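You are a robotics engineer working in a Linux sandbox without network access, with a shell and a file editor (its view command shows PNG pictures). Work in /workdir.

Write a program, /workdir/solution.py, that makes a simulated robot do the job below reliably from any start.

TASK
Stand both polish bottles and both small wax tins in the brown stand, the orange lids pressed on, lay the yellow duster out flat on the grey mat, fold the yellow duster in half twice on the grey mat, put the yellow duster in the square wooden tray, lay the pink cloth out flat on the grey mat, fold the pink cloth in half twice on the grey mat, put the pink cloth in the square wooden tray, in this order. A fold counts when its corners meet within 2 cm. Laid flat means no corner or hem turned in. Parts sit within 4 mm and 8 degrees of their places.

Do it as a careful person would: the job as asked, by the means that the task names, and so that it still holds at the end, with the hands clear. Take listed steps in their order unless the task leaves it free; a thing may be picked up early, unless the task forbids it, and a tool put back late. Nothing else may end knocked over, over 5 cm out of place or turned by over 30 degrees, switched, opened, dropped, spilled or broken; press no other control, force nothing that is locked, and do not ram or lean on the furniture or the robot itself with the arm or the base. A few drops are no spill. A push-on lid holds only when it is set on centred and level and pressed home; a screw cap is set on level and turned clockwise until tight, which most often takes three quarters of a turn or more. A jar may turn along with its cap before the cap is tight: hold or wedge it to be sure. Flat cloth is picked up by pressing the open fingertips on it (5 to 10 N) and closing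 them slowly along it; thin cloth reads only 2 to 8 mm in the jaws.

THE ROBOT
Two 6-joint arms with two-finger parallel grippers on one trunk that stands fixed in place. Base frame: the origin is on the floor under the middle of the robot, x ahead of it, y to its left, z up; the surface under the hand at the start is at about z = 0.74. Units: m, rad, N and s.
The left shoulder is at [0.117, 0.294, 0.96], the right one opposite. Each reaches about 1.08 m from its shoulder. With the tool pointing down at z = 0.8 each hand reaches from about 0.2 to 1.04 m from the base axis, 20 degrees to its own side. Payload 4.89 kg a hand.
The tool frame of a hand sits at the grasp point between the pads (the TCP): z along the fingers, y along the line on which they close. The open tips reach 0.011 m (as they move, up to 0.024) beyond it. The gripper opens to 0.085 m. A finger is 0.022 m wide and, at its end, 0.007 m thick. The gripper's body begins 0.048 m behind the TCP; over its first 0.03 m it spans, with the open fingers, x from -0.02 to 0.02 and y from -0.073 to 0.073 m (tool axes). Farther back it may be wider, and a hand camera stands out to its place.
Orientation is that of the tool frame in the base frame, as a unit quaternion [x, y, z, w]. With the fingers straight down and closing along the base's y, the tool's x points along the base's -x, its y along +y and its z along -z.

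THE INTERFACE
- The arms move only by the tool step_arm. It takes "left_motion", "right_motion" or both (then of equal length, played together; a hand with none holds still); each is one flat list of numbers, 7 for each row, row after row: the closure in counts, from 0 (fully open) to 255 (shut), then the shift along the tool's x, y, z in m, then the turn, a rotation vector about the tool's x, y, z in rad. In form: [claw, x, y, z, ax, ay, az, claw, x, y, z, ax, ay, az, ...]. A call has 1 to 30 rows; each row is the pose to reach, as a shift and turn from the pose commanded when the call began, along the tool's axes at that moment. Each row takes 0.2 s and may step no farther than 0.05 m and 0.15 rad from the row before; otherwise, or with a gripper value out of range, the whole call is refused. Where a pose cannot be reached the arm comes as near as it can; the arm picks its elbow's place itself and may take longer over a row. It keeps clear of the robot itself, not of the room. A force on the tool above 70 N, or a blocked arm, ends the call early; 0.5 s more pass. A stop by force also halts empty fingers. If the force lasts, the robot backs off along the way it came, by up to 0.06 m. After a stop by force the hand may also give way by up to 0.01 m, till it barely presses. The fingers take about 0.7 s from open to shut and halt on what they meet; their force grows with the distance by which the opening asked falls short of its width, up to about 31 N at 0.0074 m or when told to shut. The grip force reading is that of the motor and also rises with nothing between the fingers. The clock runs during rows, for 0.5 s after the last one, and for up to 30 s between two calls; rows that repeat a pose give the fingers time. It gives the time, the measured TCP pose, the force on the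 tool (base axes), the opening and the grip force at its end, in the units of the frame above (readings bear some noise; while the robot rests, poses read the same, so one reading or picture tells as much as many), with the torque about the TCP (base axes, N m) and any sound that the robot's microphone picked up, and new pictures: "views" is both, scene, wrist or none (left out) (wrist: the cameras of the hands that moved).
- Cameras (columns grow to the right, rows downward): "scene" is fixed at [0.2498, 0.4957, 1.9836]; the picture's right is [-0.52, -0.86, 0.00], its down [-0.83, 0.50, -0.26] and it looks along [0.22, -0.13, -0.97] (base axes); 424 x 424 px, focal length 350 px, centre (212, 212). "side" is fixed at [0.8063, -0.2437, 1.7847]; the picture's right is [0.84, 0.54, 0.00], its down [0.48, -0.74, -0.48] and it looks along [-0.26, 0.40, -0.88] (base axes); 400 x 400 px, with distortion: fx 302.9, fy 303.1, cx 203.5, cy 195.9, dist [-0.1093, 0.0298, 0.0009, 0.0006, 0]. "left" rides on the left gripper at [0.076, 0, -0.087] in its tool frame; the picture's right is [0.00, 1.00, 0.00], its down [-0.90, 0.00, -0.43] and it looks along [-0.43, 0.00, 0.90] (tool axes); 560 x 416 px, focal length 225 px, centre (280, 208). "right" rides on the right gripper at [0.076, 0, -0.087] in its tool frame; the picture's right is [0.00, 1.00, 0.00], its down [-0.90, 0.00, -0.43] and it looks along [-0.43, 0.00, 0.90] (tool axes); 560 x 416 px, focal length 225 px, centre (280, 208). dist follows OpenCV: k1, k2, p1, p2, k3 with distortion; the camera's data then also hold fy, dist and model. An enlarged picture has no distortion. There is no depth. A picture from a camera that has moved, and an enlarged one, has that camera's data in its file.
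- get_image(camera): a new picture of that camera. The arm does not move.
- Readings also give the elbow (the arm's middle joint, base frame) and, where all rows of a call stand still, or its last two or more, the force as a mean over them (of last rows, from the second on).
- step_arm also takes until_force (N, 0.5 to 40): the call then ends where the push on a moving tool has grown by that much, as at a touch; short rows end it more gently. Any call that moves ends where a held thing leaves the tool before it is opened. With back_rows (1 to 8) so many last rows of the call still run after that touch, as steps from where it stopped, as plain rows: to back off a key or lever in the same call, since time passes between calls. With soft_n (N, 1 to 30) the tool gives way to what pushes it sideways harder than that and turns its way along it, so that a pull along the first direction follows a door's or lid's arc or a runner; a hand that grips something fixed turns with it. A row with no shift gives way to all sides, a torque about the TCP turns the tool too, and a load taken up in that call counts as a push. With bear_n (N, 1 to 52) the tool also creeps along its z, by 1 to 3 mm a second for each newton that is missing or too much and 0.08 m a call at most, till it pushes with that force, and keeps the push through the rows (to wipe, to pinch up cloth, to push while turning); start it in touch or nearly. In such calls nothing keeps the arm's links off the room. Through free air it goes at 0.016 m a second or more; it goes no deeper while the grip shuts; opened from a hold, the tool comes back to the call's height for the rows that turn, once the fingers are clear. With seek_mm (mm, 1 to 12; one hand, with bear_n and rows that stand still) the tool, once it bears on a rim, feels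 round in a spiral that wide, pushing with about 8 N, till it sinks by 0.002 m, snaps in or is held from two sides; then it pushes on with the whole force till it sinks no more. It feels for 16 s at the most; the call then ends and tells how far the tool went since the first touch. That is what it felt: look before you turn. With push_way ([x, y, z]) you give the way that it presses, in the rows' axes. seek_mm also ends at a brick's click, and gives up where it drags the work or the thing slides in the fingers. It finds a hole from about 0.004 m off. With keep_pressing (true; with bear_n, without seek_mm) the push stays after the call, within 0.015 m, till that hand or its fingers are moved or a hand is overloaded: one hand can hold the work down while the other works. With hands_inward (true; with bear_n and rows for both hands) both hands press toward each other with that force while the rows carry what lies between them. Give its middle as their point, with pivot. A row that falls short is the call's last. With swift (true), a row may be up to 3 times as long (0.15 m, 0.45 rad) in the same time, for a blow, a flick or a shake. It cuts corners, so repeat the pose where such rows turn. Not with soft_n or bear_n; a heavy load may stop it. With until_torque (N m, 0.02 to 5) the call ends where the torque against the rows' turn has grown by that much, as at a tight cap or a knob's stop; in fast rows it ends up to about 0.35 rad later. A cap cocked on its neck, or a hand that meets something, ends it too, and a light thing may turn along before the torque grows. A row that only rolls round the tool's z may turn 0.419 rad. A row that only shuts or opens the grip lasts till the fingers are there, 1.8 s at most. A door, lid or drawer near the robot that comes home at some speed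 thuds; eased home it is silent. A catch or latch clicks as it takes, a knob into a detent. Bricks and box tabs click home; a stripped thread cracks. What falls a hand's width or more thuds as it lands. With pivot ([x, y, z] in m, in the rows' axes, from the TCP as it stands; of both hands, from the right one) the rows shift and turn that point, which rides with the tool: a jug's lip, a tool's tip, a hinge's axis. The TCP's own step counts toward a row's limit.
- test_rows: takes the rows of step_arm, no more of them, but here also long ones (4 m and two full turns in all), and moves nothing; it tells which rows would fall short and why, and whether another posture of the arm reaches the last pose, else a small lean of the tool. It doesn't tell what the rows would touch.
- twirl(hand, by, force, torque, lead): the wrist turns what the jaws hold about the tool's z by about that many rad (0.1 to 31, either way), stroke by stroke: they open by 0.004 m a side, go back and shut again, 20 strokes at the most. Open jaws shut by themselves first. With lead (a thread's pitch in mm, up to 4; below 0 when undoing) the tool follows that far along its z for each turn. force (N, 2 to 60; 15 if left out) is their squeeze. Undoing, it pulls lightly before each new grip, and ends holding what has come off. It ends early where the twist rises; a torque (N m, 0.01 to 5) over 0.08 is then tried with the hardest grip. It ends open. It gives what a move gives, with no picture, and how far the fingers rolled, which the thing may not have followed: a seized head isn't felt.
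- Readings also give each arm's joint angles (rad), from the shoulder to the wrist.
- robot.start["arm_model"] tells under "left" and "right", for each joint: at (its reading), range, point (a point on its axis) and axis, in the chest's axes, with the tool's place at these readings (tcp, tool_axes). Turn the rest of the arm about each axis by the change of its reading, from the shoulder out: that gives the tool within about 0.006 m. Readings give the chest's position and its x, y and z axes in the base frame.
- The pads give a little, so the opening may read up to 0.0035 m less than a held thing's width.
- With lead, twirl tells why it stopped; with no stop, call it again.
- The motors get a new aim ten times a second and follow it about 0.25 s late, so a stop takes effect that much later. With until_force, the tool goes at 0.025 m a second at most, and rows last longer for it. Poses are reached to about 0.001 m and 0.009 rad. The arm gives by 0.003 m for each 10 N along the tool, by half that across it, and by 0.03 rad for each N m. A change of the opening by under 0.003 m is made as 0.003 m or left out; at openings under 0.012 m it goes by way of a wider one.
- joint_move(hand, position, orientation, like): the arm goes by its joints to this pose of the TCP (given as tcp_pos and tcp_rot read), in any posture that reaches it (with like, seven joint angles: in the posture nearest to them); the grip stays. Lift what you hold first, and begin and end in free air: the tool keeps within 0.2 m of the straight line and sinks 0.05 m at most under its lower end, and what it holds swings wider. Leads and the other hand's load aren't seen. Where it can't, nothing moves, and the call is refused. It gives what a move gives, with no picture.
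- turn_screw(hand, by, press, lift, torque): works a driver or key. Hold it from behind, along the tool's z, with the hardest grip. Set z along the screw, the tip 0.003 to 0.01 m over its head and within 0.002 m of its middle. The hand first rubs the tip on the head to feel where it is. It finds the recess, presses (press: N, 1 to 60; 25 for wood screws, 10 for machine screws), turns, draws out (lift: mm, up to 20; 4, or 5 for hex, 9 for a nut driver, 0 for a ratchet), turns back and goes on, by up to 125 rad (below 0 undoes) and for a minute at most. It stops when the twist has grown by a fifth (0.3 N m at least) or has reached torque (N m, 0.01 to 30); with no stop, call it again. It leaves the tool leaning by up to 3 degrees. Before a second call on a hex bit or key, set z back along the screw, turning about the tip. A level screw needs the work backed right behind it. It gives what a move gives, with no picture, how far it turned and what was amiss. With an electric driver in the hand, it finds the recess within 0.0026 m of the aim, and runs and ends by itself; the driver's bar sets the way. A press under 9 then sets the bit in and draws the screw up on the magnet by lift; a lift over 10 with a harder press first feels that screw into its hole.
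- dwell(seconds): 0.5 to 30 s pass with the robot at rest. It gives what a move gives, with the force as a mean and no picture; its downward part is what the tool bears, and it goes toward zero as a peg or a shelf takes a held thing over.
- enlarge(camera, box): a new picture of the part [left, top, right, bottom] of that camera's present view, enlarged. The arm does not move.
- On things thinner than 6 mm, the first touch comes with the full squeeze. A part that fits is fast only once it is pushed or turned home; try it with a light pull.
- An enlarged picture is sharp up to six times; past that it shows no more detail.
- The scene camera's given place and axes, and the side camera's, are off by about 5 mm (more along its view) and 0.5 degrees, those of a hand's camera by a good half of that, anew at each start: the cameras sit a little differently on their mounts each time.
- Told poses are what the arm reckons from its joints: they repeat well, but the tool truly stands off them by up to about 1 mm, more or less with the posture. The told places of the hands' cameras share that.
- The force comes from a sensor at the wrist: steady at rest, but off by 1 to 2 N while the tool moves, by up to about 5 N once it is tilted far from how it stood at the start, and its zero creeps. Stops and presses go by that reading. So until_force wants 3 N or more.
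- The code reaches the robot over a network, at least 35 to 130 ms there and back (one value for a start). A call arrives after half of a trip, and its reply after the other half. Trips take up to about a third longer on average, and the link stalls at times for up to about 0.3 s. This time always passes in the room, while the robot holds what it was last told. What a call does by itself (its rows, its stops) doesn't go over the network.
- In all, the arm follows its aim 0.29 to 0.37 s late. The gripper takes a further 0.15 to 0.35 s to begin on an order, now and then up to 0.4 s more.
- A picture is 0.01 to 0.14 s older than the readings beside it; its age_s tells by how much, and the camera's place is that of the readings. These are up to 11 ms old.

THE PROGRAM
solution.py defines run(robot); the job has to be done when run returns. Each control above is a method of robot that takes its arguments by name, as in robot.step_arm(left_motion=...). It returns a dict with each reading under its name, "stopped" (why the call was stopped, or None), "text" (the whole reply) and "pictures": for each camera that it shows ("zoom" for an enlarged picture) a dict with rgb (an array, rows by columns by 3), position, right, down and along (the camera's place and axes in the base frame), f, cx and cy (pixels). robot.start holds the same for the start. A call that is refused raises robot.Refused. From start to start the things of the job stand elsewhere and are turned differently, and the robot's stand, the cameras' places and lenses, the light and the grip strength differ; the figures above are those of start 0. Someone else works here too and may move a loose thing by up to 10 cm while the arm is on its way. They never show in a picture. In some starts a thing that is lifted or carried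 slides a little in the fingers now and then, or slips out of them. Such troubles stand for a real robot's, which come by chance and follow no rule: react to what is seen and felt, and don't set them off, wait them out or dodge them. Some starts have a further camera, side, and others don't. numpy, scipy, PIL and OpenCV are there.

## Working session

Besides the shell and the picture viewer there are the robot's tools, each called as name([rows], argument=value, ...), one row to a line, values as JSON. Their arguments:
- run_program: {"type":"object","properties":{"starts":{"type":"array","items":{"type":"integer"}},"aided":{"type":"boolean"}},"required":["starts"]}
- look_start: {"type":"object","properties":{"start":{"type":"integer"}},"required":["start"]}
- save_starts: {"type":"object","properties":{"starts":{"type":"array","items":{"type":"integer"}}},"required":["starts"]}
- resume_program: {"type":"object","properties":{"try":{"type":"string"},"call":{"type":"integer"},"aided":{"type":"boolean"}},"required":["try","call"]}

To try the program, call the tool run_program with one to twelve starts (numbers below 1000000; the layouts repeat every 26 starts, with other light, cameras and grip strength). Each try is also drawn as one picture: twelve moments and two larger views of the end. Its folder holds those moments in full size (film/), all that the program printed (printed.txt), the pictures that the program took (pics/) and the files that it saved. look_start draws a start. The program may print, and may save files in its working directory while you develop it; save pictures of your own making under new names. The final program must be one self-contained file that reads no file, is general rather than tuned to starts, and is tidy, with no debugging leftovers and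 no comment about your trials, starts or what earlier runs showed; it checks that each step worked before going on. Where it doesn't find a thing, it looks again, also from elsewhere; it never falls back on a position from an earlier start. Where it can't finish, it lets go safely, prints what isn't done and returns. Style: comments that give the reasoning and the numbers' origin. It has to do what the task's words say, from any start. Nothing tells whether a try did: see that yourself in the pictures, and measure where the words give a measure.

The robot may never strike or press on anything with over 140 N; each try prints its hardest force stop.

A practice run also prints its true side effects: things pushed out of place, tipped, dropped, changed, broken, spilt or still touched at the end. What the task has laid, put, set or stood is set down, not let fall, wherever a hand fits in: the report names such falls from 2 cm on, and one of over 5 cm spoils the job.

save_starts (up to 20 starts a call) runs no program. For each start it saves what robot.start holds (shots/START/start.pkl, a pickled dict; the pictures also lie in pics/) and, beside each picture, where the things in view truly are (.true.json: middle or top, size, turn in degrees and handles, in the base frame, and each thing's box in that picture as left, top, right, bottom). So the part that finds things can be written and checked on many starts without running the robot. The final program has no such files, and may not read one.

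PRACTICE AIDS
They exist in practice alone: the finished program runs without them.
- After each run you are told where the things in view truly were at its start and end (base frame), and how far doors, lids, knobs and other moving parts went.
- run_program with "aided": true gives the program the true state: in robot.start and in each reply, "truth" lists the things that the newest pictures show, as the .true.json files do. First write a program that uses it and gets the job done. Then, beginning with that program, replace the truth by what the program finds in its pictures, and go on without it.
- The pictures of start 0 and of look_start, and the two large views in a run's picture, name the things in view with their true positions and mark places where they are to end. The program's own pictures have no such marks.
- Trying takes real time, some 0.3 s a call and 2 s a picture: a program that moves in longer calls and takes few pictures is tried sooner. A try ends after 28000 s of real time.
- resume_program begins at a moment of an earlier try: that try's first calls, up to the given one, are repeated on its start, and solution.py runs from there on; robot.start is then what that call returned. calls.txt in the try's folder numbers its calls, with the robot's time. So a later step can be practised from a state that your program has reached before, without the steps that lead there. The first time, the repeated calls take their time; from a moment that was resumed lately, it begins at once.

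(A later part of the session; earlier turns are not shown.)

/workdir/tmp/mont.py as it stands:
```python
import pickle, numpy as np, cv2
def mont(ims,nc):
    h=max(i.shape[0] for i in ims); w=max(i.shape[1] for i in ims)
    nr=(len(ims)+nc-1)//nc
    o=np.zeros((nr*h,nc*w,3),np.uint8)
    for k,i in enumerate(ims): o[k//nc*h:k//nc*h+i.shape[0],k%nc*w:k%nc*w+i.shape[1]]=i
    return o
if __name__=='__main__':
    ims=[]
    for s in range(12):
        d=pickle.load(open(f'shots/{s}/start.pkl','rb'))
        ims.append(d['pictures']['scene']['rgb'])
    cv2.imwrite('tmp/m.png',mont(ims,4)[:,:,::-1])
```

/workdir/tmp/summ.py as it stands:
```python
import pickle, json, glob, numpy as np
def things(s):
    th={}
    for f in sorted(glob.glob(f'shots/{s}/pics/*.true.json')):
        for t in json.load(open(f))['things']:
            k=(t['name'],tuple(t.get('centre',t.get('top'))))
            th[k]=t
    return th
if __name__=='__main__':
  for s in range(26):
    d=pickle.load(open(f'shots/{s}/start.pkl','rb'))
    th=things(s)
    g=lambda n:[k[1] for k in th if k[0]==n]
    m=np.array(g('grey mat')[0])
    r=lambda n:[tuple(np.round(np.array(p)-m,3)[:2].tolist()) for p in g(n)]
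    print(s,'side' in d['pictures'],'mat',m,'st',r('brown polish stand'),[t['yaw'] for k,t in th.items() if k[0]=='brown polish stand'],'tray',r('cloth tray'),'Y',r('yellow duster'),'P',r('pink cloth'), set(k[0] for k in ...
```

```bash
cd /workdir && cat src/50_scan.py src/60_cloth.py
```

```text
# ---------------------------------------------------------------------------------------------
# Seeing a cloth: its outline and its height, from several views of one hand camera
# ---------------------------------------------------------------------------------------------
@dataclass(frozen=True)
class Fabric:
    name: str

    def colour(self, red, blue, light):
        """By log colour ratios against the mat. The pink one's limit takes in its pale stripes."""
        if self is YELLOW:
            return (blue < -0.55) & (red > 0.03) & (red < -0.45 * blue)
        return (red > 0.10) & (blue > -0.04 - 0.05 * red)


YELLOW, PINK = Fabric('yellow duster'), Fabric('pink cloth')
STEP = 0.002        # spacing of the points of an outline


def sweep_heights(views, grid, levels):
    """For each cell the level on which the views' fine textures agree best, and how well."""
    grains = [view.grain() * view.free() for view in views]
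    window = 0.0025 / grid.cell
    scores = []
    for z in levels:
        maps = [grid.draw(view, grain, z) for view, grain in zip(views, grains)]
        joint = cv2.GaussianBlur(sum(maps) ** 2, (0, 0), window)
        apart = cv2.GaussianBlur(sum(m * m for m in maps), (0, 0), window)
        scores.append((joint / (apart + 1e-6) - 1) / (len(views) - 1))
    scores = np.array(scores)
    best = np.clip(scores.argmax(axis=0), 1, len(levels) - 2)
    samples = [np.take_along_axis(scores, (best + k)[None], 0)[0] for k in (-1, 0, 1)]
    return np.interp(best + peak_shift(*samples), np.arange(len(levels)), levels), samples[1]


def largest_patch(mask):
    """The largest connected part of a mask, with its holes filled, and its contour in cells."""
    mask = cv2.morphologyEx(mask.astype(np.uint8), cv2.MORPH_OPEN, np.ones((3, 3), np.uint8))
    contours = cv2.findContours(mask, cv2.RETR_EXTERNAL, cv2.CHAIN_APPROX_NONE)[0]
    if not contours:
        raise Trouble('the cloth is not in view')
    contour = max(contours, key=cv2.contourArea)
    return cv2.drawContours(np.zeros_like(mask), [contour], 0, 1, -1) > 0, contour[:, 0]


@dataclass
class Corner:
    """A tip of the outline. merit, 0 to 1, tells how much it looks like a bare corner of the cloth."""
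    index: int
    xy: np.ndarray
    arms: tuple     # the ways that the outline takes from here, forward and backward
    angle: float
    merit: float


class Scan:
    """The cloth as it lies. The outline runs anticlockwise; rim is the height just inside it."""

    def __init__(self, views, grey, fabric, centre, half, floor=MAT_Z):
        self.views, self.grey, self.fabric = views, grey, fabric
        self.grid = grid = Grid(centre, half, 0.001)
        levels = floor + np.r_[np.arange(-0.006, 0.03, 0.001), np.arange(0.03, 0.07, 0.0015)]
        z, self.trust = sweep_heights(views, grid, levels)
        z = cv2.medianBlur(z.astype(np.float32), 5)
        colour = [fabric.colour(*view.chroma(grey)).astype(np.float32) for view in views]
        seen = [grid.draw(view, view.free(), z) for view in views]
        votes = sum(s * grid.draw(view, c, z) for view, c, s in zip(views, colour, seen))
        self.mask, contour = largest_patch(cv2.GaussianBlur(votes / np.maximum(sum(seen), 1), (0, 0), 1) > 0.55)
        self.photo = grid.draw(views[0], views[0].rgb, z)  # dev
        self.area = self.mask.sum() * grid.cell ** 2
        self.middle = grid.points()[self.mask].mean(axis=0)
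        self.height = z - self.ground(z, floor)
        self.trace(contour)
        self.corners = self.find_corners()

    def ground(self, z, floor):
        """The bare surface round the cloth as the cameras see it, so that their errors cancel."""
        gap = cv2.distanceTransform((~self.mask).astype(np.uint8), cv2.DIST_L2, 3) * self.grid.cell
        bare = (gap > 0.012) & (gap < 0.05) & (self.trust > 0.5) & (np.abs(z - floor) < 0.005)
        if bare.sum() < 2000:
            return floor
        terms = np.dstack([self.grid.points() - self.middle, np.ones(z.shape)])
        fit = least_squares(lambda c: terms[bare][::7] @ c - z[bare][::7], [0, 0, floor], loss='cauchy', f_scale=0.001)
        return terms @ fit.x

    def trace(self, contour):
        line = self.grid.xy(contour[::-1] if cv2.contourArea(contour, oriented=True) < 0 else contour)
        line = sum(np.roll(line, k, axis=0) for k in range(-2, 3)) / 5
        line = np.vstack([line, line[:1]])
        run = np.r_[0, np.cumsum(np.linalg.norm(np.diff(line, axis=0), axis=1))]
        marks = np.arange(0, run[-1] - STEP / 2, STEP)
        self.outline = np.column_stack([np.interp(marks, run, line[:, k]) for k in (0, 1)])
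        chord = np.roll(self.outline, -4, axis=0) - np.roll(self.outline, 4, axis=0)
        self.inward = across(chord.T).T / np.linalg.norm(chord, axis=1, keepdims=True)
        rim = np.median([self.grid.read(self.height, self.outline + depth * self.inward)
                         for depth in (0.004, 0.006, 0.008, 0.010, 0.012)], axis=0)
        self.rim = np.median([np.roll(rim, k) for k in range(-3, 4)], axis=0)

    def stretch(self, start, count, values=None):
        """count points of the outline (or their values) from start on; backward if count < 0."""
        values = self.outline if values is None else values
        return values[(start + np.sign(count) * np.arange(abs(count))) % len(values)]

    def find_corners(self):
        ahead, behind = (np.roll(self.outline, -k, axis=0) - self.outline for k in (9, -9))
        angles = (bearing(behind.T) - bearing(ahead.T)) % (2 * np.pi)
        least = np.min([np.roll(angles, k) for k in range(-8, 9)], axis=0)
        corners = []
        for index in np.flatnonzero((angles == least) & (angles < 2.5)):
            arms, wobble, lines = [], 0, []
            for sense in (1, -1):
                points = self.stretch(index + 3 * sense, 15 * sense)
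                arm = unit(points[-4:].mean(axis=0) - points[:4].mean(axis=0))
                wobble = max(wobble, np.ptp(points @ across(arm)))
                arms.append(arm)
                lines.append((across(arm), points.mean(axis=0) @ across(arm)))
            angle = (bearing(arms[1]) - bearing(arms[0])) % (2 * np.pi)
            meet = np.linalg.lstsq([line[0] for line in lines], [line[1] for line in lines], rcond=None)[0]
            blunt = dist(meet, self.outline[index])
            rim = np.percentile(self.stretch(index - 14, 29, self.rim), 80)
            # A bare corner is square, sharp, straight-sided and lies low; a fold stands over 10 mm high.
            doubt = np.array([(abs(angle - np.pi / 2) - 0.12) / 0.3, (blunt - 0.004) / 0.005,
                              (wobble - 0.002) / 0.004, (rim - 0.004) / 0.005])
            merit = float(np.exp(-np.sum(np.maximum(doubt, 0) ** 2)))
            corners.append(Corner(index, meet if blunt < 0.005 else self.outline[index], tuple(arms), angle, merit))
        return corners

    def picture(self, truth=None, marks=()):  # dev
        a = self.photo[:, :, ::-1].copy()  # dev
        b = cv2.applyColorMap(np.clip((self.height + 0.002) / 0.024 * 255, 0, 255).astype('u1'), cv2.COLORMAP_TURBO)  # dev
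        b[~self.mask] //= 3  # dev
        px = lambda p: tuple(int(round(x)) for x in self.grid.cells(np.array(p)[:2]))  # dev
        for p, r in zip(self.outline, self.rim):  # dev
            cv2.circle(a, px(p), 0, (0, 255, 0) if r < 0.005 else (255, 255, 0) if r < 0.008 else (0, 0, 255), -1)  # dev
        for c in self.corners:  # dev
            cv2.putText(a, '%d' % (c.merit * 99), px(c.xy), 0, 0.45, (255, 255, 255), 1)  # dev
        for i, p in enumerate(truth['own_corners'] if truth else []):  # dev
            cv2.circle(b, px(p), 5, (255, 255, 255), 1); cv2.putText(b, '%d' % i, px(np.array(p)[:2] + 0.005), 0, 0.45, (255, 255, 255), 1)  # dev
        for p, d in marks:  # dev
            cv2.line(a, px(p - d), px(p + d), (255, 0, 0), 2)  # dev
        return np.vstack([a, b])  # dev


# ---------------------------------------------------------------------------------------------
# Handling a cloth. Paths are planned for the tips of the shut fingers.
# ---------------------------------------------------------------------------------------------
TIPS = tip_reach(0.0)
PINCH_GAP = 0.036       # gathers a tuck about 15 mm high
EMPTY = 0.0012          # shut jaws read under 1 mm, one tuck of cloth 2.3 mm or more
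CLOTH = 0.29            # a cloth's side, roughly; only the first plans rest on it


@dataclass
class Grip:
    """A place to pinch and the direction in which the jaws close there."""
    xy: np.ndarray
    closing: float


def hem_grip(point, along, inward, end=0):
    """A grip that closes along a hem. end is +1 or -1 if the hem stops at point, ahead or behind."""
    return Grip(point + 0.013 * inward - end * (PINCH_GAP / 2 + 0.008) * along, bearing(along))


def doubt(excess, scale):
    """1 while a measure keeps within its limit, falling off as it exceeds it."""
    return float(np.exp(-(max(excess, 0) / scale) ** 2))


def cleanness(scan, grip):
    """How likely the fingertips are to meet a single layer there and nothing else."""
    along = way(grip.closing)
    spots = np.array([grip.xy + s * along + t * across(along)
                      for s in np.linspace(-0.022, 0.022, 9) for t in (-0.006, 0, 0.006, 0.012, -0.012)])
    on_cloth = scan.grid.read(scan.mask, spots)
    if on_cloth.mean() < 0.6:
        return 0.0
    return 0.1 + 0.9 * doubt(np.percentile(scan.grid.read(scan.height, spots)[on_cloth], 85) - 0.005, 0.006)


def rank_pairs(scan):
    """Pairs of grips for two hands, most promising first, as (worth, grip, grip, whole hem).

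    Hung from two neighbouring corners the cloth falls flat. Hung from any fair length of one
    hem it shows the opposite hem with both its corners. Other pairs only spread it a little.
    """
    count = len(scan.outline)
    tips = {corner.index: corner for corner in scan.corners}
    spots = sorted(set(tips) | {i for i in range(0, count, 8) if all(abs(wrap(i - k, count)) > 5 for k in tips)})

    def grip_at(index, sense):
        """For a hem that runs on from here along the outline (sense 1) or against it."""
        if index in tips:
            arm = tips[index].arms[sense < 0] * sense
            return hem_grip(tips[index].xy, arm, across(arm), -sense)
        inward = scan.inward[index]
        return hem_grip(scan.outline[index], -across(inward), inward)

    grips = {(i, sense): grip_at(i, sense) for i in spots for sense in (1, -1)}
    clean = {key: cleanness(scan, grip) for key, grip in grips.items()}
    pairs = []
    for a, b in itertools.permutations(spots, 2):
        steps, span = (b - a) % count, dist(grips[a, 1].xy, grips[b, -1].xy)
        if not 0.13 < span < CLOTH + 0.01 or steps > count / 2:
            continue
        along = unit(scan.outline[b] - scan.outline[a])
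        bow = np.abs((scan.stretch(a, steps) - scan.outline[a]) @ across(along)).max()
        raised_part = np.mean(scan.stretch(a, steps, scan.rim) > 0.0065)
        one_hem = doubt(bow - 0.008, 0.015) * doubt(raised_part - 0.1, 0.35)
        merits = [tips[i].merit if i in tips else 0 for i in (a, b)]
        both = merits[0] * merits[1]
        between = any(c.merit > 0.4 and 0 < (c.index - a) % count < steps for c in scan.corners)
        whole = both * max(one_hem, 0.0 if between else 0.55)
        worth = whole + (1 - both) * one_hem * (0.1 + span + 0.1 * sum(merits)) + 0.15 * span + 0.03 * sum(merits)
        pairs.append((worth * clean[a, 1] * clean[b, -1], grips[a, 1], grips[b, -1], whole > 0.3))
    return sorted(pairs, key=lambda pair: -pair[0])


def lay_curve(length):
    """(ground covered, height) for laying down a cloth that hangs this long.

    The hands move on faster than they sink at first, so that the lower edge trails and is not
    run over, and end with a short level pull that draws out the slack.
    """
    return np.array([[0, length + 0.025], [0.09, length - 0.035], [length + 0.035, 0.03], [length + 0.07, 0.012]])


class Cloth:
    def __init__(self, rig, fabric):
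        self.rig, self.fabric = rig, fabric
        self.place = rig.mat + [-0.03, 0.42]    # where to look first: the bench left of the mat
        self.count = 0  # dev
        # The part of the mat where both arms work best: near the robot and near its middle.
        low, high = rig.mat - MAT_HALF + CLOTH / 2 + [0.045, 0.035], rig.mat + MAT_HALF - CLOTH / 2 - 0.035
        self.site = np.clip([0.55, 0.0], low, high)

    # ----- seeing

    def locate(self):
        """Finds the cloth in a wide view, trying further places if it is not where it was left."""
        rig = self.rig
        bench = Grid(rig.mat + BENCH.mean(axis=0), (BENCH[1] - BENCH[0]) / 2 + [0.05, 0], 0.004)
        for centre in (self.place, rig.mat, rig.mat + [-0.1, 0.35], rig.mat + [0.1, 0.3], rig.mat + [0, -0.25]):
            rig.travel({LEFT: rig.vantage(LEFT, centre, 0.55, heading(LEFT, centre))}, JAW, hold=1)
            view = rig.look(LEFT)
            colour = bench.draw(view, self.fabric.colour(*view.chroma(rig.grey[LEFT])) * view.free(), MAT_Z + 0.01)
            if (colour > 0.5).sum() * bench.cell ** 2 > 0.006:      # a tight heap covers twice that
                self.place = bench.points()[largest_patch(colour > 0.5)[0]].mean(axis=0)
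                return
        raise Trouble('the %s was not found' % self.fabric.name)

    def scan(self):
        """Four views 14 cm apart from 0.5 m up give the heights to about a millimetre."""
        rig = self.rig
        rig.travel({RIGHT: rig.park(RIGHT)}, JAW)
        for _ in range(3):
            views = []
            for offset in ((0, -0.07), (-0.07, 0), (0, 0.07), (0.06, 0)):
                goal = rig.vantage(LEFT, self.place, 0.5, 0.0, offset)
                if rig.clearance({LEFT: goal}) > 0.005:
                    rig.travel({LEFT: goal}, JAW, hold=2)
                    views.append(rig.look_at(LEFT, self.place, 0.22))
            try:
                scan = Scan(views, rig.grey[LEFT], self.fabric, self.place, 0.26)
                if np.abs(scan.outline - self.place).max() < 0.25 and dist(scan.middle, self.place) < 0.09:
                    self.place = scan.middle
                    self.truth = next((t for t in rig.truth or [] if t['name'] == self.fabric.name), None)  # dev
                    self.count += 1  # dev
                    pickle.dump(dict(views=[v.picture for v in views], mount=rig.mount[LEFT], grey=rig.grey[LEFT], centre=scan.grid.origin + 0.26, truth=self.truth, name=self.fabric.name), open('scan_%s%02d.pkl' % (self.fabric.name[0], self.count), 'wb'))  # dev
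                    note('scan', self.count, rig.state['time'], round(time.time() - _T0), 'area %.4f' % scan.area, [round(c.merit, 2) for c in scan.corners], self.truth and (self.truth['lies_open'], self.truth['own_corners']))  # dev
                    self.show(scan)  # dev
                    return scan
            except Trouble:
                pass
            self.locate()
        raise Trouble('the %s could not be made out' % self.fabric.name)

    def show(self, scan, grips=()):  # dev
        cv2.imwrite('scan_%s%02d.png' % (self.fabric.name[0], self.count), scan.picture(self.truth, [(g.xy, way(g.closing) * PINCH_GAP / 2) for g in grips]))  # dev

    # ----- planning

    def pinch_pose(self, hand, grip, yaw):
        """The fingertips' pose for a grip. It may lean only about the line of closing, so that
        both tips stay on the cloth; None if that does not bring it into reach."""
        leans = np.array([0, 1, -1, 2, -2, 3, -3, 4, -4, 5, -5]) * 0.11
        poses = np.array([pose(grip.xy, MAT_Z, yaw, lean * way(yaw)) for lean in leans])
        low, high = (Posture(hand, backed(raised(poses, by), TIPS)) for by in (0, 0.05))
        good = low.in_reach() & high.in_reach() & (low.room(self.rig.corner) > 0.008)
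        return poses[good.argmax()] if good.any() else None

    def pinch_poses(self, hand, grip, turn=0.0):
        """The same for either way round of the hand, as long as it can still turn by so much."""
        neutral = heading(hand, grip.xy) - turn / 2
        first = neutral + wrap(grip.closing - np.pi / 2 - neutral, np.pi)
        poses = [self.pinch_pose(hand, grip, yaw) for yaw in (first, first - np.pi * np.sign(first - neutral + 1e-9))]
        return [q for q in poses if q is not None]

    def tool_paths(self, paths, step=0.04):
        """Dense paths of the TCPs for waypoints of the fingertips."""
        return {hand: within_reach(hand, path, TIPS) for hand, path in blend(paths, step).items()}

    def strain(self, paths):
        """What speaks against these paths of the fingertips: lean, wrist roll, or no room at all."""
        dense = self.tool_paths(paths, 0.09)
        if self.rig.clearance(dense) < 0.004:
            return np.inf
        return sum(np.linalg.norm(path[:, 4:], axis=1).max() + 0.1 * np.abs(Posture(hand, path).roll).max()
                   for hand, path in dense.items())

    def pair_paths(self, starts, turn, width, length, drag, site):
        """Waypoints for two hands: up from the pinches, turned to hang square before the robot,
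        and down along x (drag is +1 or -1) so that the cloth ends on the site."""
        curve = lay_curve(length)
        top = MAT_Z + length + 0.05
        end = site[0] + drag * (CLOTH / 2 - 0.013)
        middle = (starts[LEFT] + starts[RIGHT]) / 2
        half = (starts[LEFT] - starts[RIGHT])[:2] / 2
        goal = np.array([end - drag * curve[-1, 0], site[1]])
        paths = {}
        for hand, start in starts.items():
            up = [start, raised(start, 0.04)]
            for t in np.linspace(0, 1, 5):
                xy = middle[:2] + t * (goal - middle[:2]) + SIDE[hand] * np.linalg.norm(half) * way(bearing(half) + t * turn)
                up.append(pose(xy, top - 0.12 * max(0, 1 - 4 * t), start[3] + t * turn))
            down = [pose(goal + [drag * run, SIDE[hand] * width / 2], MAT_Z + z, start[3] + turn) for run, z in curve]
            paths[hand] = up + down
        return paths

    def plan_pair(self, first, second, whole):
        """The easiest way to give these grips to the hands, or None. The cloth lies to the left of
        the line from the first to the second, and is laid down with the same face up."""
        best = (np.inf, None)
        length = CLOTH if whole else CLOTH + 0.05
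        for grips, drag in (({LEFT: first, RIGHT: second}, -1), ({LEFT: second, RIGHT: first}, 1)):
            turn = wrap(np.pi / 2 - bearing(grips[LEFT].xy - grips[RIGHT].xy))
            if abs(turn) > 2.2:
                continue
            width = CLOTH - 0.05 if whole else dist(first.xy, second.xy)
            for poses in itertools.product(*(self.pinch_poses(hand, grips[hand], turn) for hand in HANDS)):
                plan = dict(starts=dict(zip(HANDS, poses)), turn=turn, length=length, drag=drag,
                            site=self.site + [0.04 * (drag > 0), 0])
                strain = self.strain(self.pair_paths(width=width, **plan)) + 0.1 * abs(turn)
                best = min(best, (strain, plan), key=lambda b: b[0])
        return best[1]

    # ----- acting

    def tips(self, hand):
        return backed(self.rig.pose(hand), -TIPS)

    def go(self, paths, step=0.04, **options):
        """Moves the fingertips on from where they are."""
        paths = {hand: [self.tips(hand), *np.atleast_2d(path)] for hand, path in paths.items()}
        return self.rig.move(self.tool_paths(paths, step), step=0.049, **options)

    def pinch(self, starts, heights=None, gap=PINCH_GAP, force=6):
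        """Presses the open fingertips on the cloth, shuts them and checks the catch a little higher."""
        rig = self.rig
        over = {hand: backed(raised(q, 0.012 + (heights or {}).get(hand, 0)), TIPS) for hand, q in starts.items()}
        rig.travel({hand: raised(q, 0.035) for hand, q in over.items()}, gap, floor=0.88)
        rig.move(over)
        rig.move({hand: backed(raised(q, -0.004), TIPS) for hand, q in starts.items()}, step=0.004, until_force=4)
        note('  touch', rig.state['time'], [self.tips(h)[2] for h in starts])  # dev
        rig.move({hand: rig.pose(hand) for hand in starts}, hold=2, bear_n=force)
        note('  bear', rig.state['time'], [(self.tips(h)[2].round(4), rig.force(h)[2]) for h in starts])  # dev
        rig.move({hand: [np.r_[rig.pose(hand), g] for g in np.linspace(gap, 0, 4)[1:]] for hand in starts}, bear_n=force)
        note('  shut', rig.state['time'], [(self.tips(h)[2].round(4), rig.force(h)[2], rig.gap(h)) for h in starts])  # dev
        rig.move({hand: [raised(rig.pose(hand), z) for z in (0.004, 0.008, 0.012, 0.03)] for hand in starts})
        note('  lifted', rig.state['time'], [(rig.gap(h), rig.state[h + '_grip_force']) for h in starts])  # dev
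        if any(rig.gap(hand) < EMPTY for hand in starts):
            self.put_down(list(starts))
            raise Trouble('a pinch caught nothing')

    def put_down(self, hands, gap=PINCH_GAP + 0.01):
        """Lowers the hands to the cloth, opens them and leaves straight up."""
        self.go({hand: at_height(self.tips(hand), MAT_Z + 0.005) for hand in hands}, 0.02)
        self.rig.set_gap(hands, gap)
        self.go({hand: raised(self.tips(hand), 0.08) for hand in hands})

    def stretch(self, most):
        """Draws the hands apart till the cloth between them is taut; returns their distance."""
        tips = {hand: self.tips(hand) for hand in HANDS}
        line = tips[LEFT][:2] - tips[RIGHT][:2]
        more = max(most - np.linalg.norm(line), 0.01) / 2
        self.go({hand: q + np.r_[SIDE[hand] * more * unit(line), 0, 0, 0, 0] for hand, q in tips.items()}, 0.005, until_force=3.5)
        width = dist(self.tips(LEFT)[:2], self.tips(RIGHT)[:2])
        note('  stretch', self.rig.state['time'], np.linalg.norm(line), width, [(self.rig.force(h), self.rig.gap(h)) for h in HANDS])  # dev
        return width

    def spread_by_pair(self, plan):
        self.pinch(plan['starts'])
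        paths = self.pair_paths(width=0, **plan)
        self.go({hand: path[2:7] for hand, path in paths.items()})
        width = self.stretch(CLOTH * 1.35)
        self.rig.look(LEFT)  # dev
        self.go({hand: path[7:] for hand, path in self.pair_paths(width=width - 0.004, **plan).items()}, 0.035)
        self.place = plan['site']
        self.put_down(HANDS)

    def spread_by_one(self, scan):
        """The left hand hangs the cloth from a tip and draws it over the mat from right to left,
        which leaves the lowest corner lying bare where both hands can reach it."""
        rig = self.rig
        curve = lay_curve(0.37)
        pull = way(np.radians(80))
        begin = self.site - 0.27 * pull
        options = []
        for corner in scan.corners:
            inward = unit(corner.arms[0] + corner.arms[1])
            for grip in (Grip(corner.xy + 0.028 * inward, bearing(inward)),
                         Grip(corner.xy + 0.03 * inward, bearing(across(inward)))):
                options.append(((0.2 + corner.merit) * cleanness(scan, grip), grip))
        options += [(0, Grip(scan.middle, closing)) for closing in (0, np.pi / 2)]
        for _, grip in sorted(options, key=lambda option: -option[0]):
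            for start in self.pinch_poses(LEFT, grip):
                path = [start, raised(start, 0.05), pose(grip.xy + 0.3 * (begin - grip.xy), MAT_Z + 0.36, start[3]),
                        pose(begin, MAT_Z + 0.45, 0)]
                path += [pose(begin + run * pull, MAT_Z + z, 0) for run, z in curve]
                if self.strain({LEFT: path}) < np.inf:
                    self.show(scan, [grip])  # dev
                    self.pinch({LEFT: start}, {LEFT: float(scan.grid.read(scan.height, grip.xy))})
                    self.go({LEFT: path[2:]})
                    self.place = self.site
                    self.put_down([LEFT])
                    return
        raise Trouble('no grip on the %s is within reach' % self.fabric.name)

    def is_flat(self, scan):
        good = [corner for corner in scan.corners if corner.merit > 0.5]
        return len(good) == 4 and np.percentile(scan.height[scan.mask], 99) < 0.012 and scan.area > 0.06

    def spread(self, rounds):
        """Hangs the cloth up and lays it down again till it lies flat on the mat."""
        self.locate()
        for _ in range(rounds):
            scan = self.scan()
            if self.is_flat(scan):
                return scan
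            try:
                on_mat = np.all(np.abs(scan.middle - self.rig.mat) < MAT_HALF)
                for worth, first, second, whole in rank_pairs(scan)[:25] if on_mat else []:
                    plan = self.plan_pair(first, second, whole)
                    note('  pair', round(worth, 2), first, second, whole, plan and (plan['turn'], plan['drag']))  # dev
                    if plan:
                        self.show(scan, [first, second])  # dev
                        self.spread_by_pair(plan)
                        break
                else:
                    self.spread_by_one(scan)
            except Trouble as trouble:
                note('TROUBLE', trouble)  # dev
                self.put_down([hand for hand in HANDS if self.rig.opening[hand] < 0.01] or [LEFT])
        raise Trouble('the %s does not lie flat' % self.fabric.name)
```

```bash
cd /workdir && cat src/40_parts.py
```

```text
# ---------------------------------------------------------------------------------------------
# Bottles, tins and lids. They stand on the right of the bench, so this is the right hand's work.
# ---------------------------------------------------------------------------------------------
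@dataclass(frozen=True)
class Kind:
    """A round thing, with its measures as taken from pictures."""
    name: str
    width: float
    height: float
    disc: float     # radius of its top face
    edge: tuple     # weights of log R, G, B that are higher on that face than round it
    hold: float     # the fingertips grip this far above its foot

    def colour(self, red, blue, light):
        """Its top face by log colour ratios; the limits lie midway to the other colours in view."""
        if self is BOTTLE:
            return (red > 0.55) & (blue > -0.3 * red)
        if self is TIN:
            return (red > -0.05) & (red < 0.31) & (blue < -0.3) & (light > -0.2)
        return (red > 0.33) & (blue < -0.3 * red) & (light > -0.5)


BOTTLE = Kind('bottle', 0.034, 0.087, 0.0095, (0, -1, 0), 0.033)
TIN = Kind('tin', 0.047, 0.036, 0.0232, (0.5, 0.5, 0), 0.022)
LID = Kind('lid', 0.051, 0.0135, 0.0253, (1, 0, 0), 0.003)

STAND_HALF = np.array([0.126, 0.033])
STAND_Z = TABLE_Z + 0.030
HOLES = ((BOTTLE, -0.0996), (BOTTLE, -0.0416), (TIN, 0.022), (TIN, 0.091))    # along the stand
HOLE_PLAY = 0.001       # a hole's radius exceeds its part's by this much
# The height of a part's foot once it is in place, as felt on setting it down.
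SEAT = {BOTTLE: TABLE_Z + 0.014, TIN: TABLE_Z + 0.014, LID: TABLE_Z + 0.040}
JOBS = [(kind, hole) for hole, (kind, _) in enumerate(HOLES)] + [(LID, 2), (LID, 3)]


def tip_reach(gap):
    """How far the fingertips reach beyond the TCP: they swing on links of 0.057."""
    return np.sqrt(0.057 ** 2 - (gap / 2 - 0.006) ** 2) - 0.0327


def find_discs(view, grey, kind, z, grid):
    """Middles of round patches of the kind's colour and size on the level z, best first."""
    patch = grid.draw(view, kind.colour(*view.chroma(grey)) * view.free(), z)
    n = int((kind.disc + 0.012) / grid.cell)
    radius = grid.cell * np.hypot(*np.mgrid[-n:n + 1, -n:n + 1])
    inside, ring = radius < kind.disc - 0.002, (radius > kind.disc + 0.004) & (radius < n * grid.cell)
    score = cv2.filter2D(patch, -1, inside / inside.sum() - ring / ring.sum())
    found = []
    while True:
        _, best, _, cell = cv2.minMaxLoc(score)
        if best < 0.6:
            return found
        found.append(grid.xy(cell))
        cv2.circle(score, cell, n, 0, -1)


def fit_rim(view, centre, z, radius, edge, search=0.004):
    """The middle of a round edge near centre, half of which at least has to show."""
    image = cv2.GaussianBlur(np.log(view.rgb.astype(np.float32) + 10) @ np.float32(edge), (0, 0), 1.0)
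    rays = way(np.linspace(0, 2 * np.pi, 72, endpoint=False)).T
    for reach in (search, 0.002):
        radii = radius + np.arange(-reach, reach, 0.0001)
        points = centre + rays[:, None] * radii[:, None]
        pixels = view.pixel(np.dstack([points, np.full(points.shape[:2], z)])).astype(np.float32)
        profile = cv2.remap(image, pixels, None, cv2.INTER_LINEAR, borderMode=cv2.BORDER_REPLICATE)
        fall = cv2.GaussianBlur(-np.gradient(profile, axis=1), (9, 1), 2)
        rim = points[np.arange(len(rays)), fall.argmax(axis=1)]
        fit = least_squares(lambda c: np.linalg.norm(rim - c[:2], axis=1) - c[2], np.r_[centre, radius],
                            loss='cauchy', f_scale=0.0003)
        centre, radius = fit.x[:2], fit.x[2]
    if np.mean(np.abs(fit.fun) < 0.0005) < 0.5:
        raise Trouble('a rim could not be made out')
    return centre


def find_stand(view, grey, near):
    """The stand's middle and the direction from its small holes to its large ones."""
    grid = Grid(near, 0.27, 0.002)
    red, blue, light = view.chroma(grey)
    brown = grid.draw(view, (red > 0.08) * (blue > -0.45) * (light < 0.1) * view.free(), STAND_Z)
    cells = grid.cell * np.dstack(np.meshgrid(*[np.arange(-72, 73)] * 2))
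    best = (0, None, None)
    for angle in np.pi / 2 + np.radians(np.arange(-30, 31, 1.5)):
        out = (np.abs(cells @ np.array([way(angle), across(way(angle))]).T) - STAND_HALF).max(axis=2)
        inside, ring = (out < 0) & (out > -0.01), (out > 0) & (out < 0.01)
        _, score, _, cell = cv2.minMaxLoc(cv2.filter2D(brown, -1, inside / inside.sum() - ring / ring.sum()))
        best = max(best, (score, grid.xy(cell), way(angle)), key=lambda b: b[0])
    note('stand', best)  # dev
    return best[1:] if best[0] > 0.4 else None


class Parts:
    hand = RIGHT

    def __init__(self, rig):
        self.rig = rig
        self.grey = rig.grey[self.hand]
        self.area = rig.mat + [-0.16, -0.39]    # the bench's front right quarter
        self.stand, self.along = self.area + [0.14, 0], None
        self.filled = [None] * len(HOLES)       # what shows on top in each hole
        self.snapped = set()                    # holes whose lid was heard to snap on
        self.fast = set()                       # holes whose lid has been pressed and felt to be home
        self.loose = {}

    def run(self):
        """Works through the jobs, each time doing the first that the pictures show to be open."""
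        for _ in range(16):
            try:
                self.check_stand()
                job = next((job for job in JOBS if not self.done(*job)), None)
                note('job', self.rig.state['time'], job and (job[0].name, job[1]), [k and k.name for k in self.filled])  # dev
                if job is None:
                    return
                kind, hole = job
                if self.filled[hole] is LID:
                    self.press_lid(hole)
                else:
                    self.fetch(kind, hole)
            except Trouble as trouble:
                note('TROUBLE', trouble)  # dev
                self.let_go()
        raise Trouble('the stand is not filled')

    def done(self, kind, hole):
        if kind is LID:
            return self.filled[hole] is LID and hole in self.fast
        return self.filled[hole] is not None

    # ----- seeing

    def hole(self, index):
        return self.stand + HOLES[index][1] * self.along

    def on_stand(self, xy):
        d = xy - self.stand
        return bool(np.all(np.abs([d @ self.along, d @ across(self.along)]) < STAND_HALF + 0.01))

    def check_stand(self):
        """Finds the stand from straight above and sees what stands in each of its holes."""
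        rig, centre = self.rig, self.stand
        for shift in ((0, 0), (0, 0), (-0.1, 0), (0.1, 0), (0, 0.15), (0, 0)):
            centre = self.stand + shift
            rig.travel({self.hand: rig.vantage(self.hand, centre, 0.40, np.pi / 2)}, JAW, hold=2)
            view = rig.look_at(self.hand, centre, 0.17, STAND_Z)
            self.stand, self.along = find_stand(view, self.grey, centre) or (self.stand, None)
            if self.along is not None and dist(self.stand, centre) < 0.025:
                break
        else:
            raise Trouble('the stand was not found')
        for index, (part, _) in enumerate(HOLES):
            self.filled[index] = None
            for kind in (part, LID) if part is TIN else (part,):
                tops = find_discs(view, self.grey, kind, SEAT[kind] + kind.height, Grid(self.hole(index), 0.05, 0.001))
                note('  hole', index, kind.name, [xy - self.hole(index) for xy in tops])  # dev
                if any(dist(xy, self.hole(index)) < 0.007 for xy in tops):
                    self.filled[index] = kind
        self.fast &= {index for index, kind in enumerate(self.filled) if kind is LID}

    def find_loose(self, wanted):
        """Maps the loose parts, from further places till one of the wanted kind shows."""
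        rig = self.rig
        self.loose = {kind: [] for kind in SEAT}
        for shift in ((0, 0), (-0.06, -0.12), (-0.05, 0.15), (0.12, -0.1), (0.15, 0.25), (0.3, 0), (0, 0.4)):
            centre = self.area + shift
            rig.travel({self.hand: rig.vantage(self.hand, centre, 0.42, heading(self.hand, centre))}, hold=2)
            view = rig.look_at(self.hand, centre, 0.26)
            for kind, found in self.loose.items():
                for xy in find_discs(view, self.grey, kind, TABLE_Z + kind.height, Grid(centre, 0.3, 0.002)):
                    new = all(dist(xy, old) > 0.025 for old in found)
                    if new and rig.on_bench(xy) and not self.on_stand(xy):
                        found.append(xy)
            note('loose', {k.name: v for k, v in self.loose.items()})  # dev
            if self.loose[wanted]:
                return self.loose[wanted]
        raise Trouble('no %s was found' % wanted.name)

    def over_head(self, centre, z, height, yaw):
        """The pose with the camera straight over centre, where an error in z shifts nothing."""
        return within_reach(self.hand, pose(centre + CAMERA_AT[0] * way(yaw), z + height + CAMERA_AT[2], yaw))

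    def spot(self, kind, near, z):
        """The middle of a part's top by its colour, from where the hand stands."""
        view = self.rig.look_at(self.hand, near, 0.045, z)
        found = find_discs(view, self.grey, kind, z, Grid(near, 0.06, 0.001))
        if not found:
            raise Trouble('the %s is not where it was' % kind.name)
        return view, min(found, key=lambda xy: dist(xy, near))

    def measure(self, kind, near, z):
        """The same by its rim, to a fraction of a millimetre."""
        view, xy = self.spot(kind, near, z)
        return fit_rim(view, xy, z, kind.disc, kind.edge)

    def obstacles(self):
        """(place, radius, top) of all that stands in this part of the bench."""
        things = [(xy, kind.width / 2, TABLE_Z + kind.height) for kind, found in self.loose.items() for xy in found]
        things += [(self.stand + s * self.along, STAND_HALF[1] + 0.005, STAND_Z) for s in np.linspace(-0.1, 0.1, 9)]
        return things + [(self.hole(index), kind.width / 2, SEAT[kind] + kind.height)
                         for index, kind in enumerate(self.filled) if kind]

    def room(self, kind, xy, yaw, spread):
        """For the hand with this part at each xy and yaw: the level gap between each of its
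        members and each obstacle, and the height of the part's foot at which one passes the other."""
        grip = kind.hold + tip_reach(kind.width)
        # Part, fingertips, knuckles, camera: offset ahead, offset aside, radius, underside over the foot.
        members = np.array([(0, 0, kind.width / 2, 0), (-0.08, 0, 0.035, grip + 0.06)]
                           + [(0, s * (kind.width / 2 + spread), 0.011, kind.hold) for s in (-1, 1)]
                           + [(0, s * 0.055, 0.018, grip + 0.015) for s in (-1, 1)])
        things = np.array([(*place, radius, top) for place, radius, top in self.obstacles()])
        ahead = way(np.atleast_1d(yaw))
        places = (np.reshape(xy, (-1, 1, 2)) + members[:, :1] * ahead.T[:, None]
                  + members[:, 1:2] * across(ahead).T[:, None])
        gaps = np.linalg.norm(places[:, :, None] - things[:, :2], axis=-1) - members[:, 2:3] - things[:, 2]
        return gaps, things[:, 3] - members[:, 3:]

    # ----- handling

    def grip_turn(self, kind, xy):
        """The turn of the hand that keeps it clearest of the neighbours."""
        yaws = heading(self.hand, xy) + np.linspace(-1.8, 1.8, 37)
        gaps, passes = self.room(kind, xy, yaws, 0.012)
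        room = np.where(passes > TABLE_Z, gaps, 1)[:, 1:].min(axis=(1, 2))
        return yaws[np.argmax(np.minimum(room, 0.02) - 0.002 * np.abs(yaws - np.pi / 2))]

    def pick(self, kind, xy):
        """Grips the part and returns its place, and that of its foot in the tool's axes."""
        rig, hand = self.rig, self.hand
        top = TABLE_Z + kind.height
        self.loose[kind] = [place for place in self.loose[kind] if dist(place, xy) > 0.02]
        yaw = self.grip_turn(kind, xy)
        rig.travel({hand: self.over_head(xy, top, 0.24 - kind.height * 0.8, yaw)}, floor=0.89, hold=2)
        xy = self.measure(kind, xy, top)
        rig.move({hand: [at_height(pose(xy, 0, yaw), rig.pose(hand)[2]), pose(xy, top + 0.035, yaw)]},
                 kind.width + 0.016, hold=2)
        # One more look just before the fingers go down, since someone may have moved it meanwhile.
        if dist(self.spot(kind, xy, top)[1], xy) > 0.007:
            raise Trouble('the %s has been moved' % kind.name)
        if rig.move({hand: pose(xy, TABLE_Z + kind.hold + tip_reach(kind.width), yaw)}, step=0.005, until_force=6):
            raise Trouble('the fingers met something on the way down')
        rig.set_gap([hand], kind.width - 0.012, hold=1)
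        self.check_grip(kind)
        foot = (np.r_[xy, TABLE_Z] - rig.pose(hand)[:3]) @ rig.axes(hand)
        return xy, foot * [1, 0, 1]     # the jaws have centred it

    def check_grip(self, kind):
        if not -0.005 < self.rig.gap(self.hand) - kind.width < 0.002:
            raise Trouble('the %s is not in the fingers' % kind.name)

    def holding(self, foot, xy, z, yaw):
        """The pose that has the held part's foot at xy and z."""
        q = pose(xy, z, yaw)
        return q - np.r_[frames(q)[0] @ foot, 0, 0, 0]

    def carry(self, kind, foot, goal, yaw):
        """Takes the held part over the goal, round tall things and 12 mm above the others: a
        bottle that drops from much higher falls over."""
        here = self.rig.pose(self.hand)
        best = (np.inf, None)
        for via in Grid((here[:2] + goal) / 2, 0.135, 0.03).points().reshape(-1, 2):
            line = np.vstack([np.linspace(here[:2], via, 25), np.linspace(via, goal, 25)])
            run = np.r_[0, np.cumsum(np.linalg.norm(np.diff(line, axis=0), axis=1))]
            yaws = np.interp(run, [0, 0.7 * run[-1] + 1e-6], [here[3], yaw])
            gaps, passes = self.room(kind, line, yaws, 0.004)
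            needed = np.where(gaps < 0.008, passes, 0).max(axis=(1, 2)).clip(MAT_Z) + 0.012
            heights = (needed - 2 * np.abs(run[:, None] - run)).max(axis=1)     # ramps, not steps
            cost = np.sum((heights[1:] - TABLE_Z) * np.diff(run))
            if cost < best[0] and self.rig.on_bench(via):
                best = (cost, np.column_stack([line, heights, yaws]))
        path = [self.holding(foot, p[:2], p[2], p[3]) for p in best[1]]
        self.rig.move({self.hand: thin_out(path, 0.018)}, step=0.025, hold=1)
        self.check_grip(kind)

    def fetch(self, kind, hole):
        rig, hand = self.rig, self.hand
        yaw = bearing(self.along)   # the jaws close across the stand, where nothing is beside them
        rim = SEAT[TIN] + TIN.height if kind is LID else STAND_Z
        rig.travel({hand: self.over_head(self.hole(hole), rim, 0.2, yaw)}, floor=0.88, hold=2)
        if kind is LID:
            goal = self.measure(TIN, self.hole(hole), rim)
        else:
            goal = fit_rim(rig.look_at(hand, self.hole(hole), 0.04, rim), self.hole(hole), rim,
                           kind.width / 2 + HOLE_PLAY, (-0.33, -0.33, -0.33), 0.006)
        origin, foot = self.pick(kind, min(self.find_loose(kind), key=lambda xy: dist(xy, goal)))
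        self.dbg(kind, foot, 'picked')  # dev
        picked_yaw, snaps = rig.pose(hand)[3], rig.snaps
        self.carry(kind, foot, goal, yaw)
        self.dbg(kind, foot, 'over')  # dev
        if not self.seat(kind, self.holding(foot, goal, SEAT[kind], yaw)):
            # It has shifted in the fingers, or the stand has; set it down and begin afresh.
            self.carry(kind, foot, origin, picked_yaw)
            rig.move({hand: self.holding(foot, origin, TABLE_Z - 0.01, picked_yaw)}, step=0.003, until_force=4)
        self.let_go()
        if rig.snaps > snaps:
            self.snapped.add(hole)

    def seat(self, kind, home):
        """Lowers the held part till it is home, feeling round if it lands on the rim."""
        rig, hand = self.rig, self.hand
        touched = rig.move({hand: raised(home, -0.006)}, step=0.002, until_force=4)
        self.check_grip(kind)
        note('  touch', bool(touched), rig.pose(hand)[2] - home[2])  # dev
        if touched and kind is LID:
            # A lid goes on with about 10 N; the fingers would slide on it at twice that.
            rig.move({hand: rig.pose(hand)}, hold=8, bear_n=12)
            note('  pressed', rig.pose(hand)[2] - home[2])  # dev
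        if touched and rig.pose(hand)[2] > home[2] + 0.005:
            rig.move({hand: rig.pose(hand)}, hold=4, bear_n=12 if kind is LID else 8, seek_mm=5)
            note('  sought', rig.pose(hand)[:3] - home[:3])  # dev
        if touched and rig.pose(hand)[2] < home[2] + 0.005:
            return True
        rig.move({hand: at_height(rig.pose(hand), home[2] + 0.045)}, step=0.02)
        return False

    def press_lid(self, hole):
        """Presses a lid with both fingertips. It is home once it lies low and has snapped, or
        has taken more than the 30 N that a push fit needs at most."""
        rig, hand = self.rig, self.hand
        top, yaw, gap = SEAT[LID] + LID.height, bearing(self.along), 0.025
        rig.travel({hand: self.over_head(self.hole(hole), top, 0.18, yaw)}, gap, floor=0.88, hold=2)
        home = pose(self.measure(LID, self.hole(hole), top), top + tip_reach(gap), yaw)
        rig.move({hand: [at_height(home, rig.pose(hand)[2]), raised(home, 0.02)]})
        if rig.move({hand: raised(home, -0.006)}, step=0.002, until_force=4):
            snaps = rig.snaps
            for force in (20, 32, 42):
                rig.move({hand: rig.pose(hand)}, hold=10, bear_n=force)
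                note('  lid', rig.pose(hand)[2] - home[2], rig.force(hand), rig.snaps)  # dev
                if rig.snaps > snaps or hole in self.snapped:
                    break
            if rig.pose(hand)[2] < home[2] + 0.002:
                self.fast.add(hole)
        rig.withdraw({hand: raised(home, 0.07)})

    def let_go(self):
        """Opens just enough to be clear of what is between the fingers and leaves straight up."""
        rig, hand = self.rig, self.hand
        if rig.pose(hand)[2] < 0.88:
            rig.set_gap([hand], min(JAW, max(rig.gap(hand) + 0.014, rig.opening[hand] + 0.026)))
            rig.withdraw({hand: at_height(rig.pose(hand), 0.89)})

    def dbg(self, kind, foot, tag):  # dev
        rig = self.rig  # dev
        rig.look(self.hand, [190, 170, 370, 416])  # dev
        for t in rig.truth or []:  # dev
            if 'centre' in t and 'size' in t and abs(t['size'][2] - kind.height) < 0.002:  # dev
                d = (np.array(t['centre']) - rig.pose(self.hand)[:3]) @ rig.axes(self.hand) - foot + [0, 0, kind.height / 2]  # dev
                if np.linalg.norm(d) < 0.04: note('  inhand', tag, d * 1000, t['tilt'], rig.gap(self.hand))  # dev
```

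```bash
cd /workdir && cat tmp/t6.py tmp/t5.py tmp/mv.py; ls runs; ls exp; nproc; free -g
```

```text
import sys,pickle,time; sys.path.insert(0,'tmp')
from sol import *
from mont import mont
from summ import things
out=[]
class FR(Rig):
    def __init__(s,mat): s.mat=mat; s.corner=mat+WALLS
    def pose(s,h): return s.park(h)
for s,tag in [(0,'kite2'),(7,'kite2'),(18,'kite2'),(12,'kite1')]:
    d=pickle.load(open(f'runs/006_start{s}/{tag}.pkl','rb')); t=d['truth']
    mat=np.array([k[1] for k in things(s) if k[0]=='grey mat'][0][:2])
    vs=[View(p,np.zeros(6)) for p in d['views']]
    z,_=sweep_heights(vs,Grid(t['centre'],0.22,0.001),np.arange(.73,.76,.002)); fl=np.median(z)
    sc=Scan(vs,d['ref'],YELLOW if d['name'][0]=='y' else PINK,t['centre'],0.22,fl)
    T=time.time(); pr=rank_pairs(sc); print(time.time()-T,len(pr),[round(p[0],2) for p in pr[:5]])
    c=Cloth(FR(mat),YELLOW)
    for w,a,b,wh in pr[:25]:
        T=time.time(); pl=c.plan_pair(a,b,wh); print('  ',round(w,2),round(time.time()-T,2),pl)
        if pl: break
    out.append(sc.picture(t,[(g.xy,way(g.closing)*0.018) for g in (a,b)])[:440])
cv2.imwrite('tmp/m.png',mont(out,4))
import sys,pickle,time; sys.path.insert(0,'tmp')
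from sol import *
from mont import mont
out=[]
for s,tag in [(0,'kite2'),(7,'kite2'),(18,'kite2'),(12,'kite1')]:
    d=pickle.load(open(f'runs/006_start{s}/{tag}.pkl','rb')); t=d['truth']
    vs=[View(p,np.zeros(6)) for p in d['views']]
    g=Grid(t['centre'],0.22,0.002); z,_=sweep_heights(vs,Grid(t['centre'],0.22,0.001),np.arange(.73,.76,.002)); fl=np.median(z)
    T=time.time(); sc=Scan(vs,d['ref'],YELLOW if d['name'][0]=='y' else PINK,t['centre'],0.22,fl); print(time.time()-T,sc.area)
    out.append(sc.picture(t))
cv2.imwrite('tmp/m.png',mont(out,4))
#!/usr/bin/env python3
"""montage: mv.py ncols scale files..."""
import sys, cv2, numpy as np, os
sys.path.insert(0,os.path.dirname(__file__))
from mont import mont
nc=int(sys.argv[1]); sc=float(sys.argv[2]); ims=[]
for f in sys.argv[3:]:
    im=cv2.imread(f)
    im=cv2.resize(im,None,fx=sc,fy=sc,interpolation=cv2.INTER_AREA if sc<1 else cv2.INTER_CUBIC)
    cv2.putText(im,os.path.basename(f)[:-4],(3,12),0,0.42,(255,255,255),1)
    ims.append(im)
cv2.imwrite('/workdir/tmp/m.png',mont(ims,nc))
003_start4
004_start0
005_start0
005_start11
005_start12
005_start17
005_start3
005_start9
006_start0
006_start12
006_start18
006_start23
006_start3
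006_start7
007_start0
007_start1
007_start18
007_start7
008_start0
008_start19
008_start2
008_start4
008_start6
008_start7
009_start0
009_start19
009_start4
010_start0
010_start4
011_start4
012_start100
012_start101
012_start102
012_start103
012_start104
012_start105
012_start106
012_start107
base.py
c1.py
e1.py
e2.py
e3.py
e4.py
s1.py
s2.py
s3.py
2
               total        used        free      shared  buff/cache   available
Mem:               3           0           3           0           0           3
Swap:              0           0           0
```

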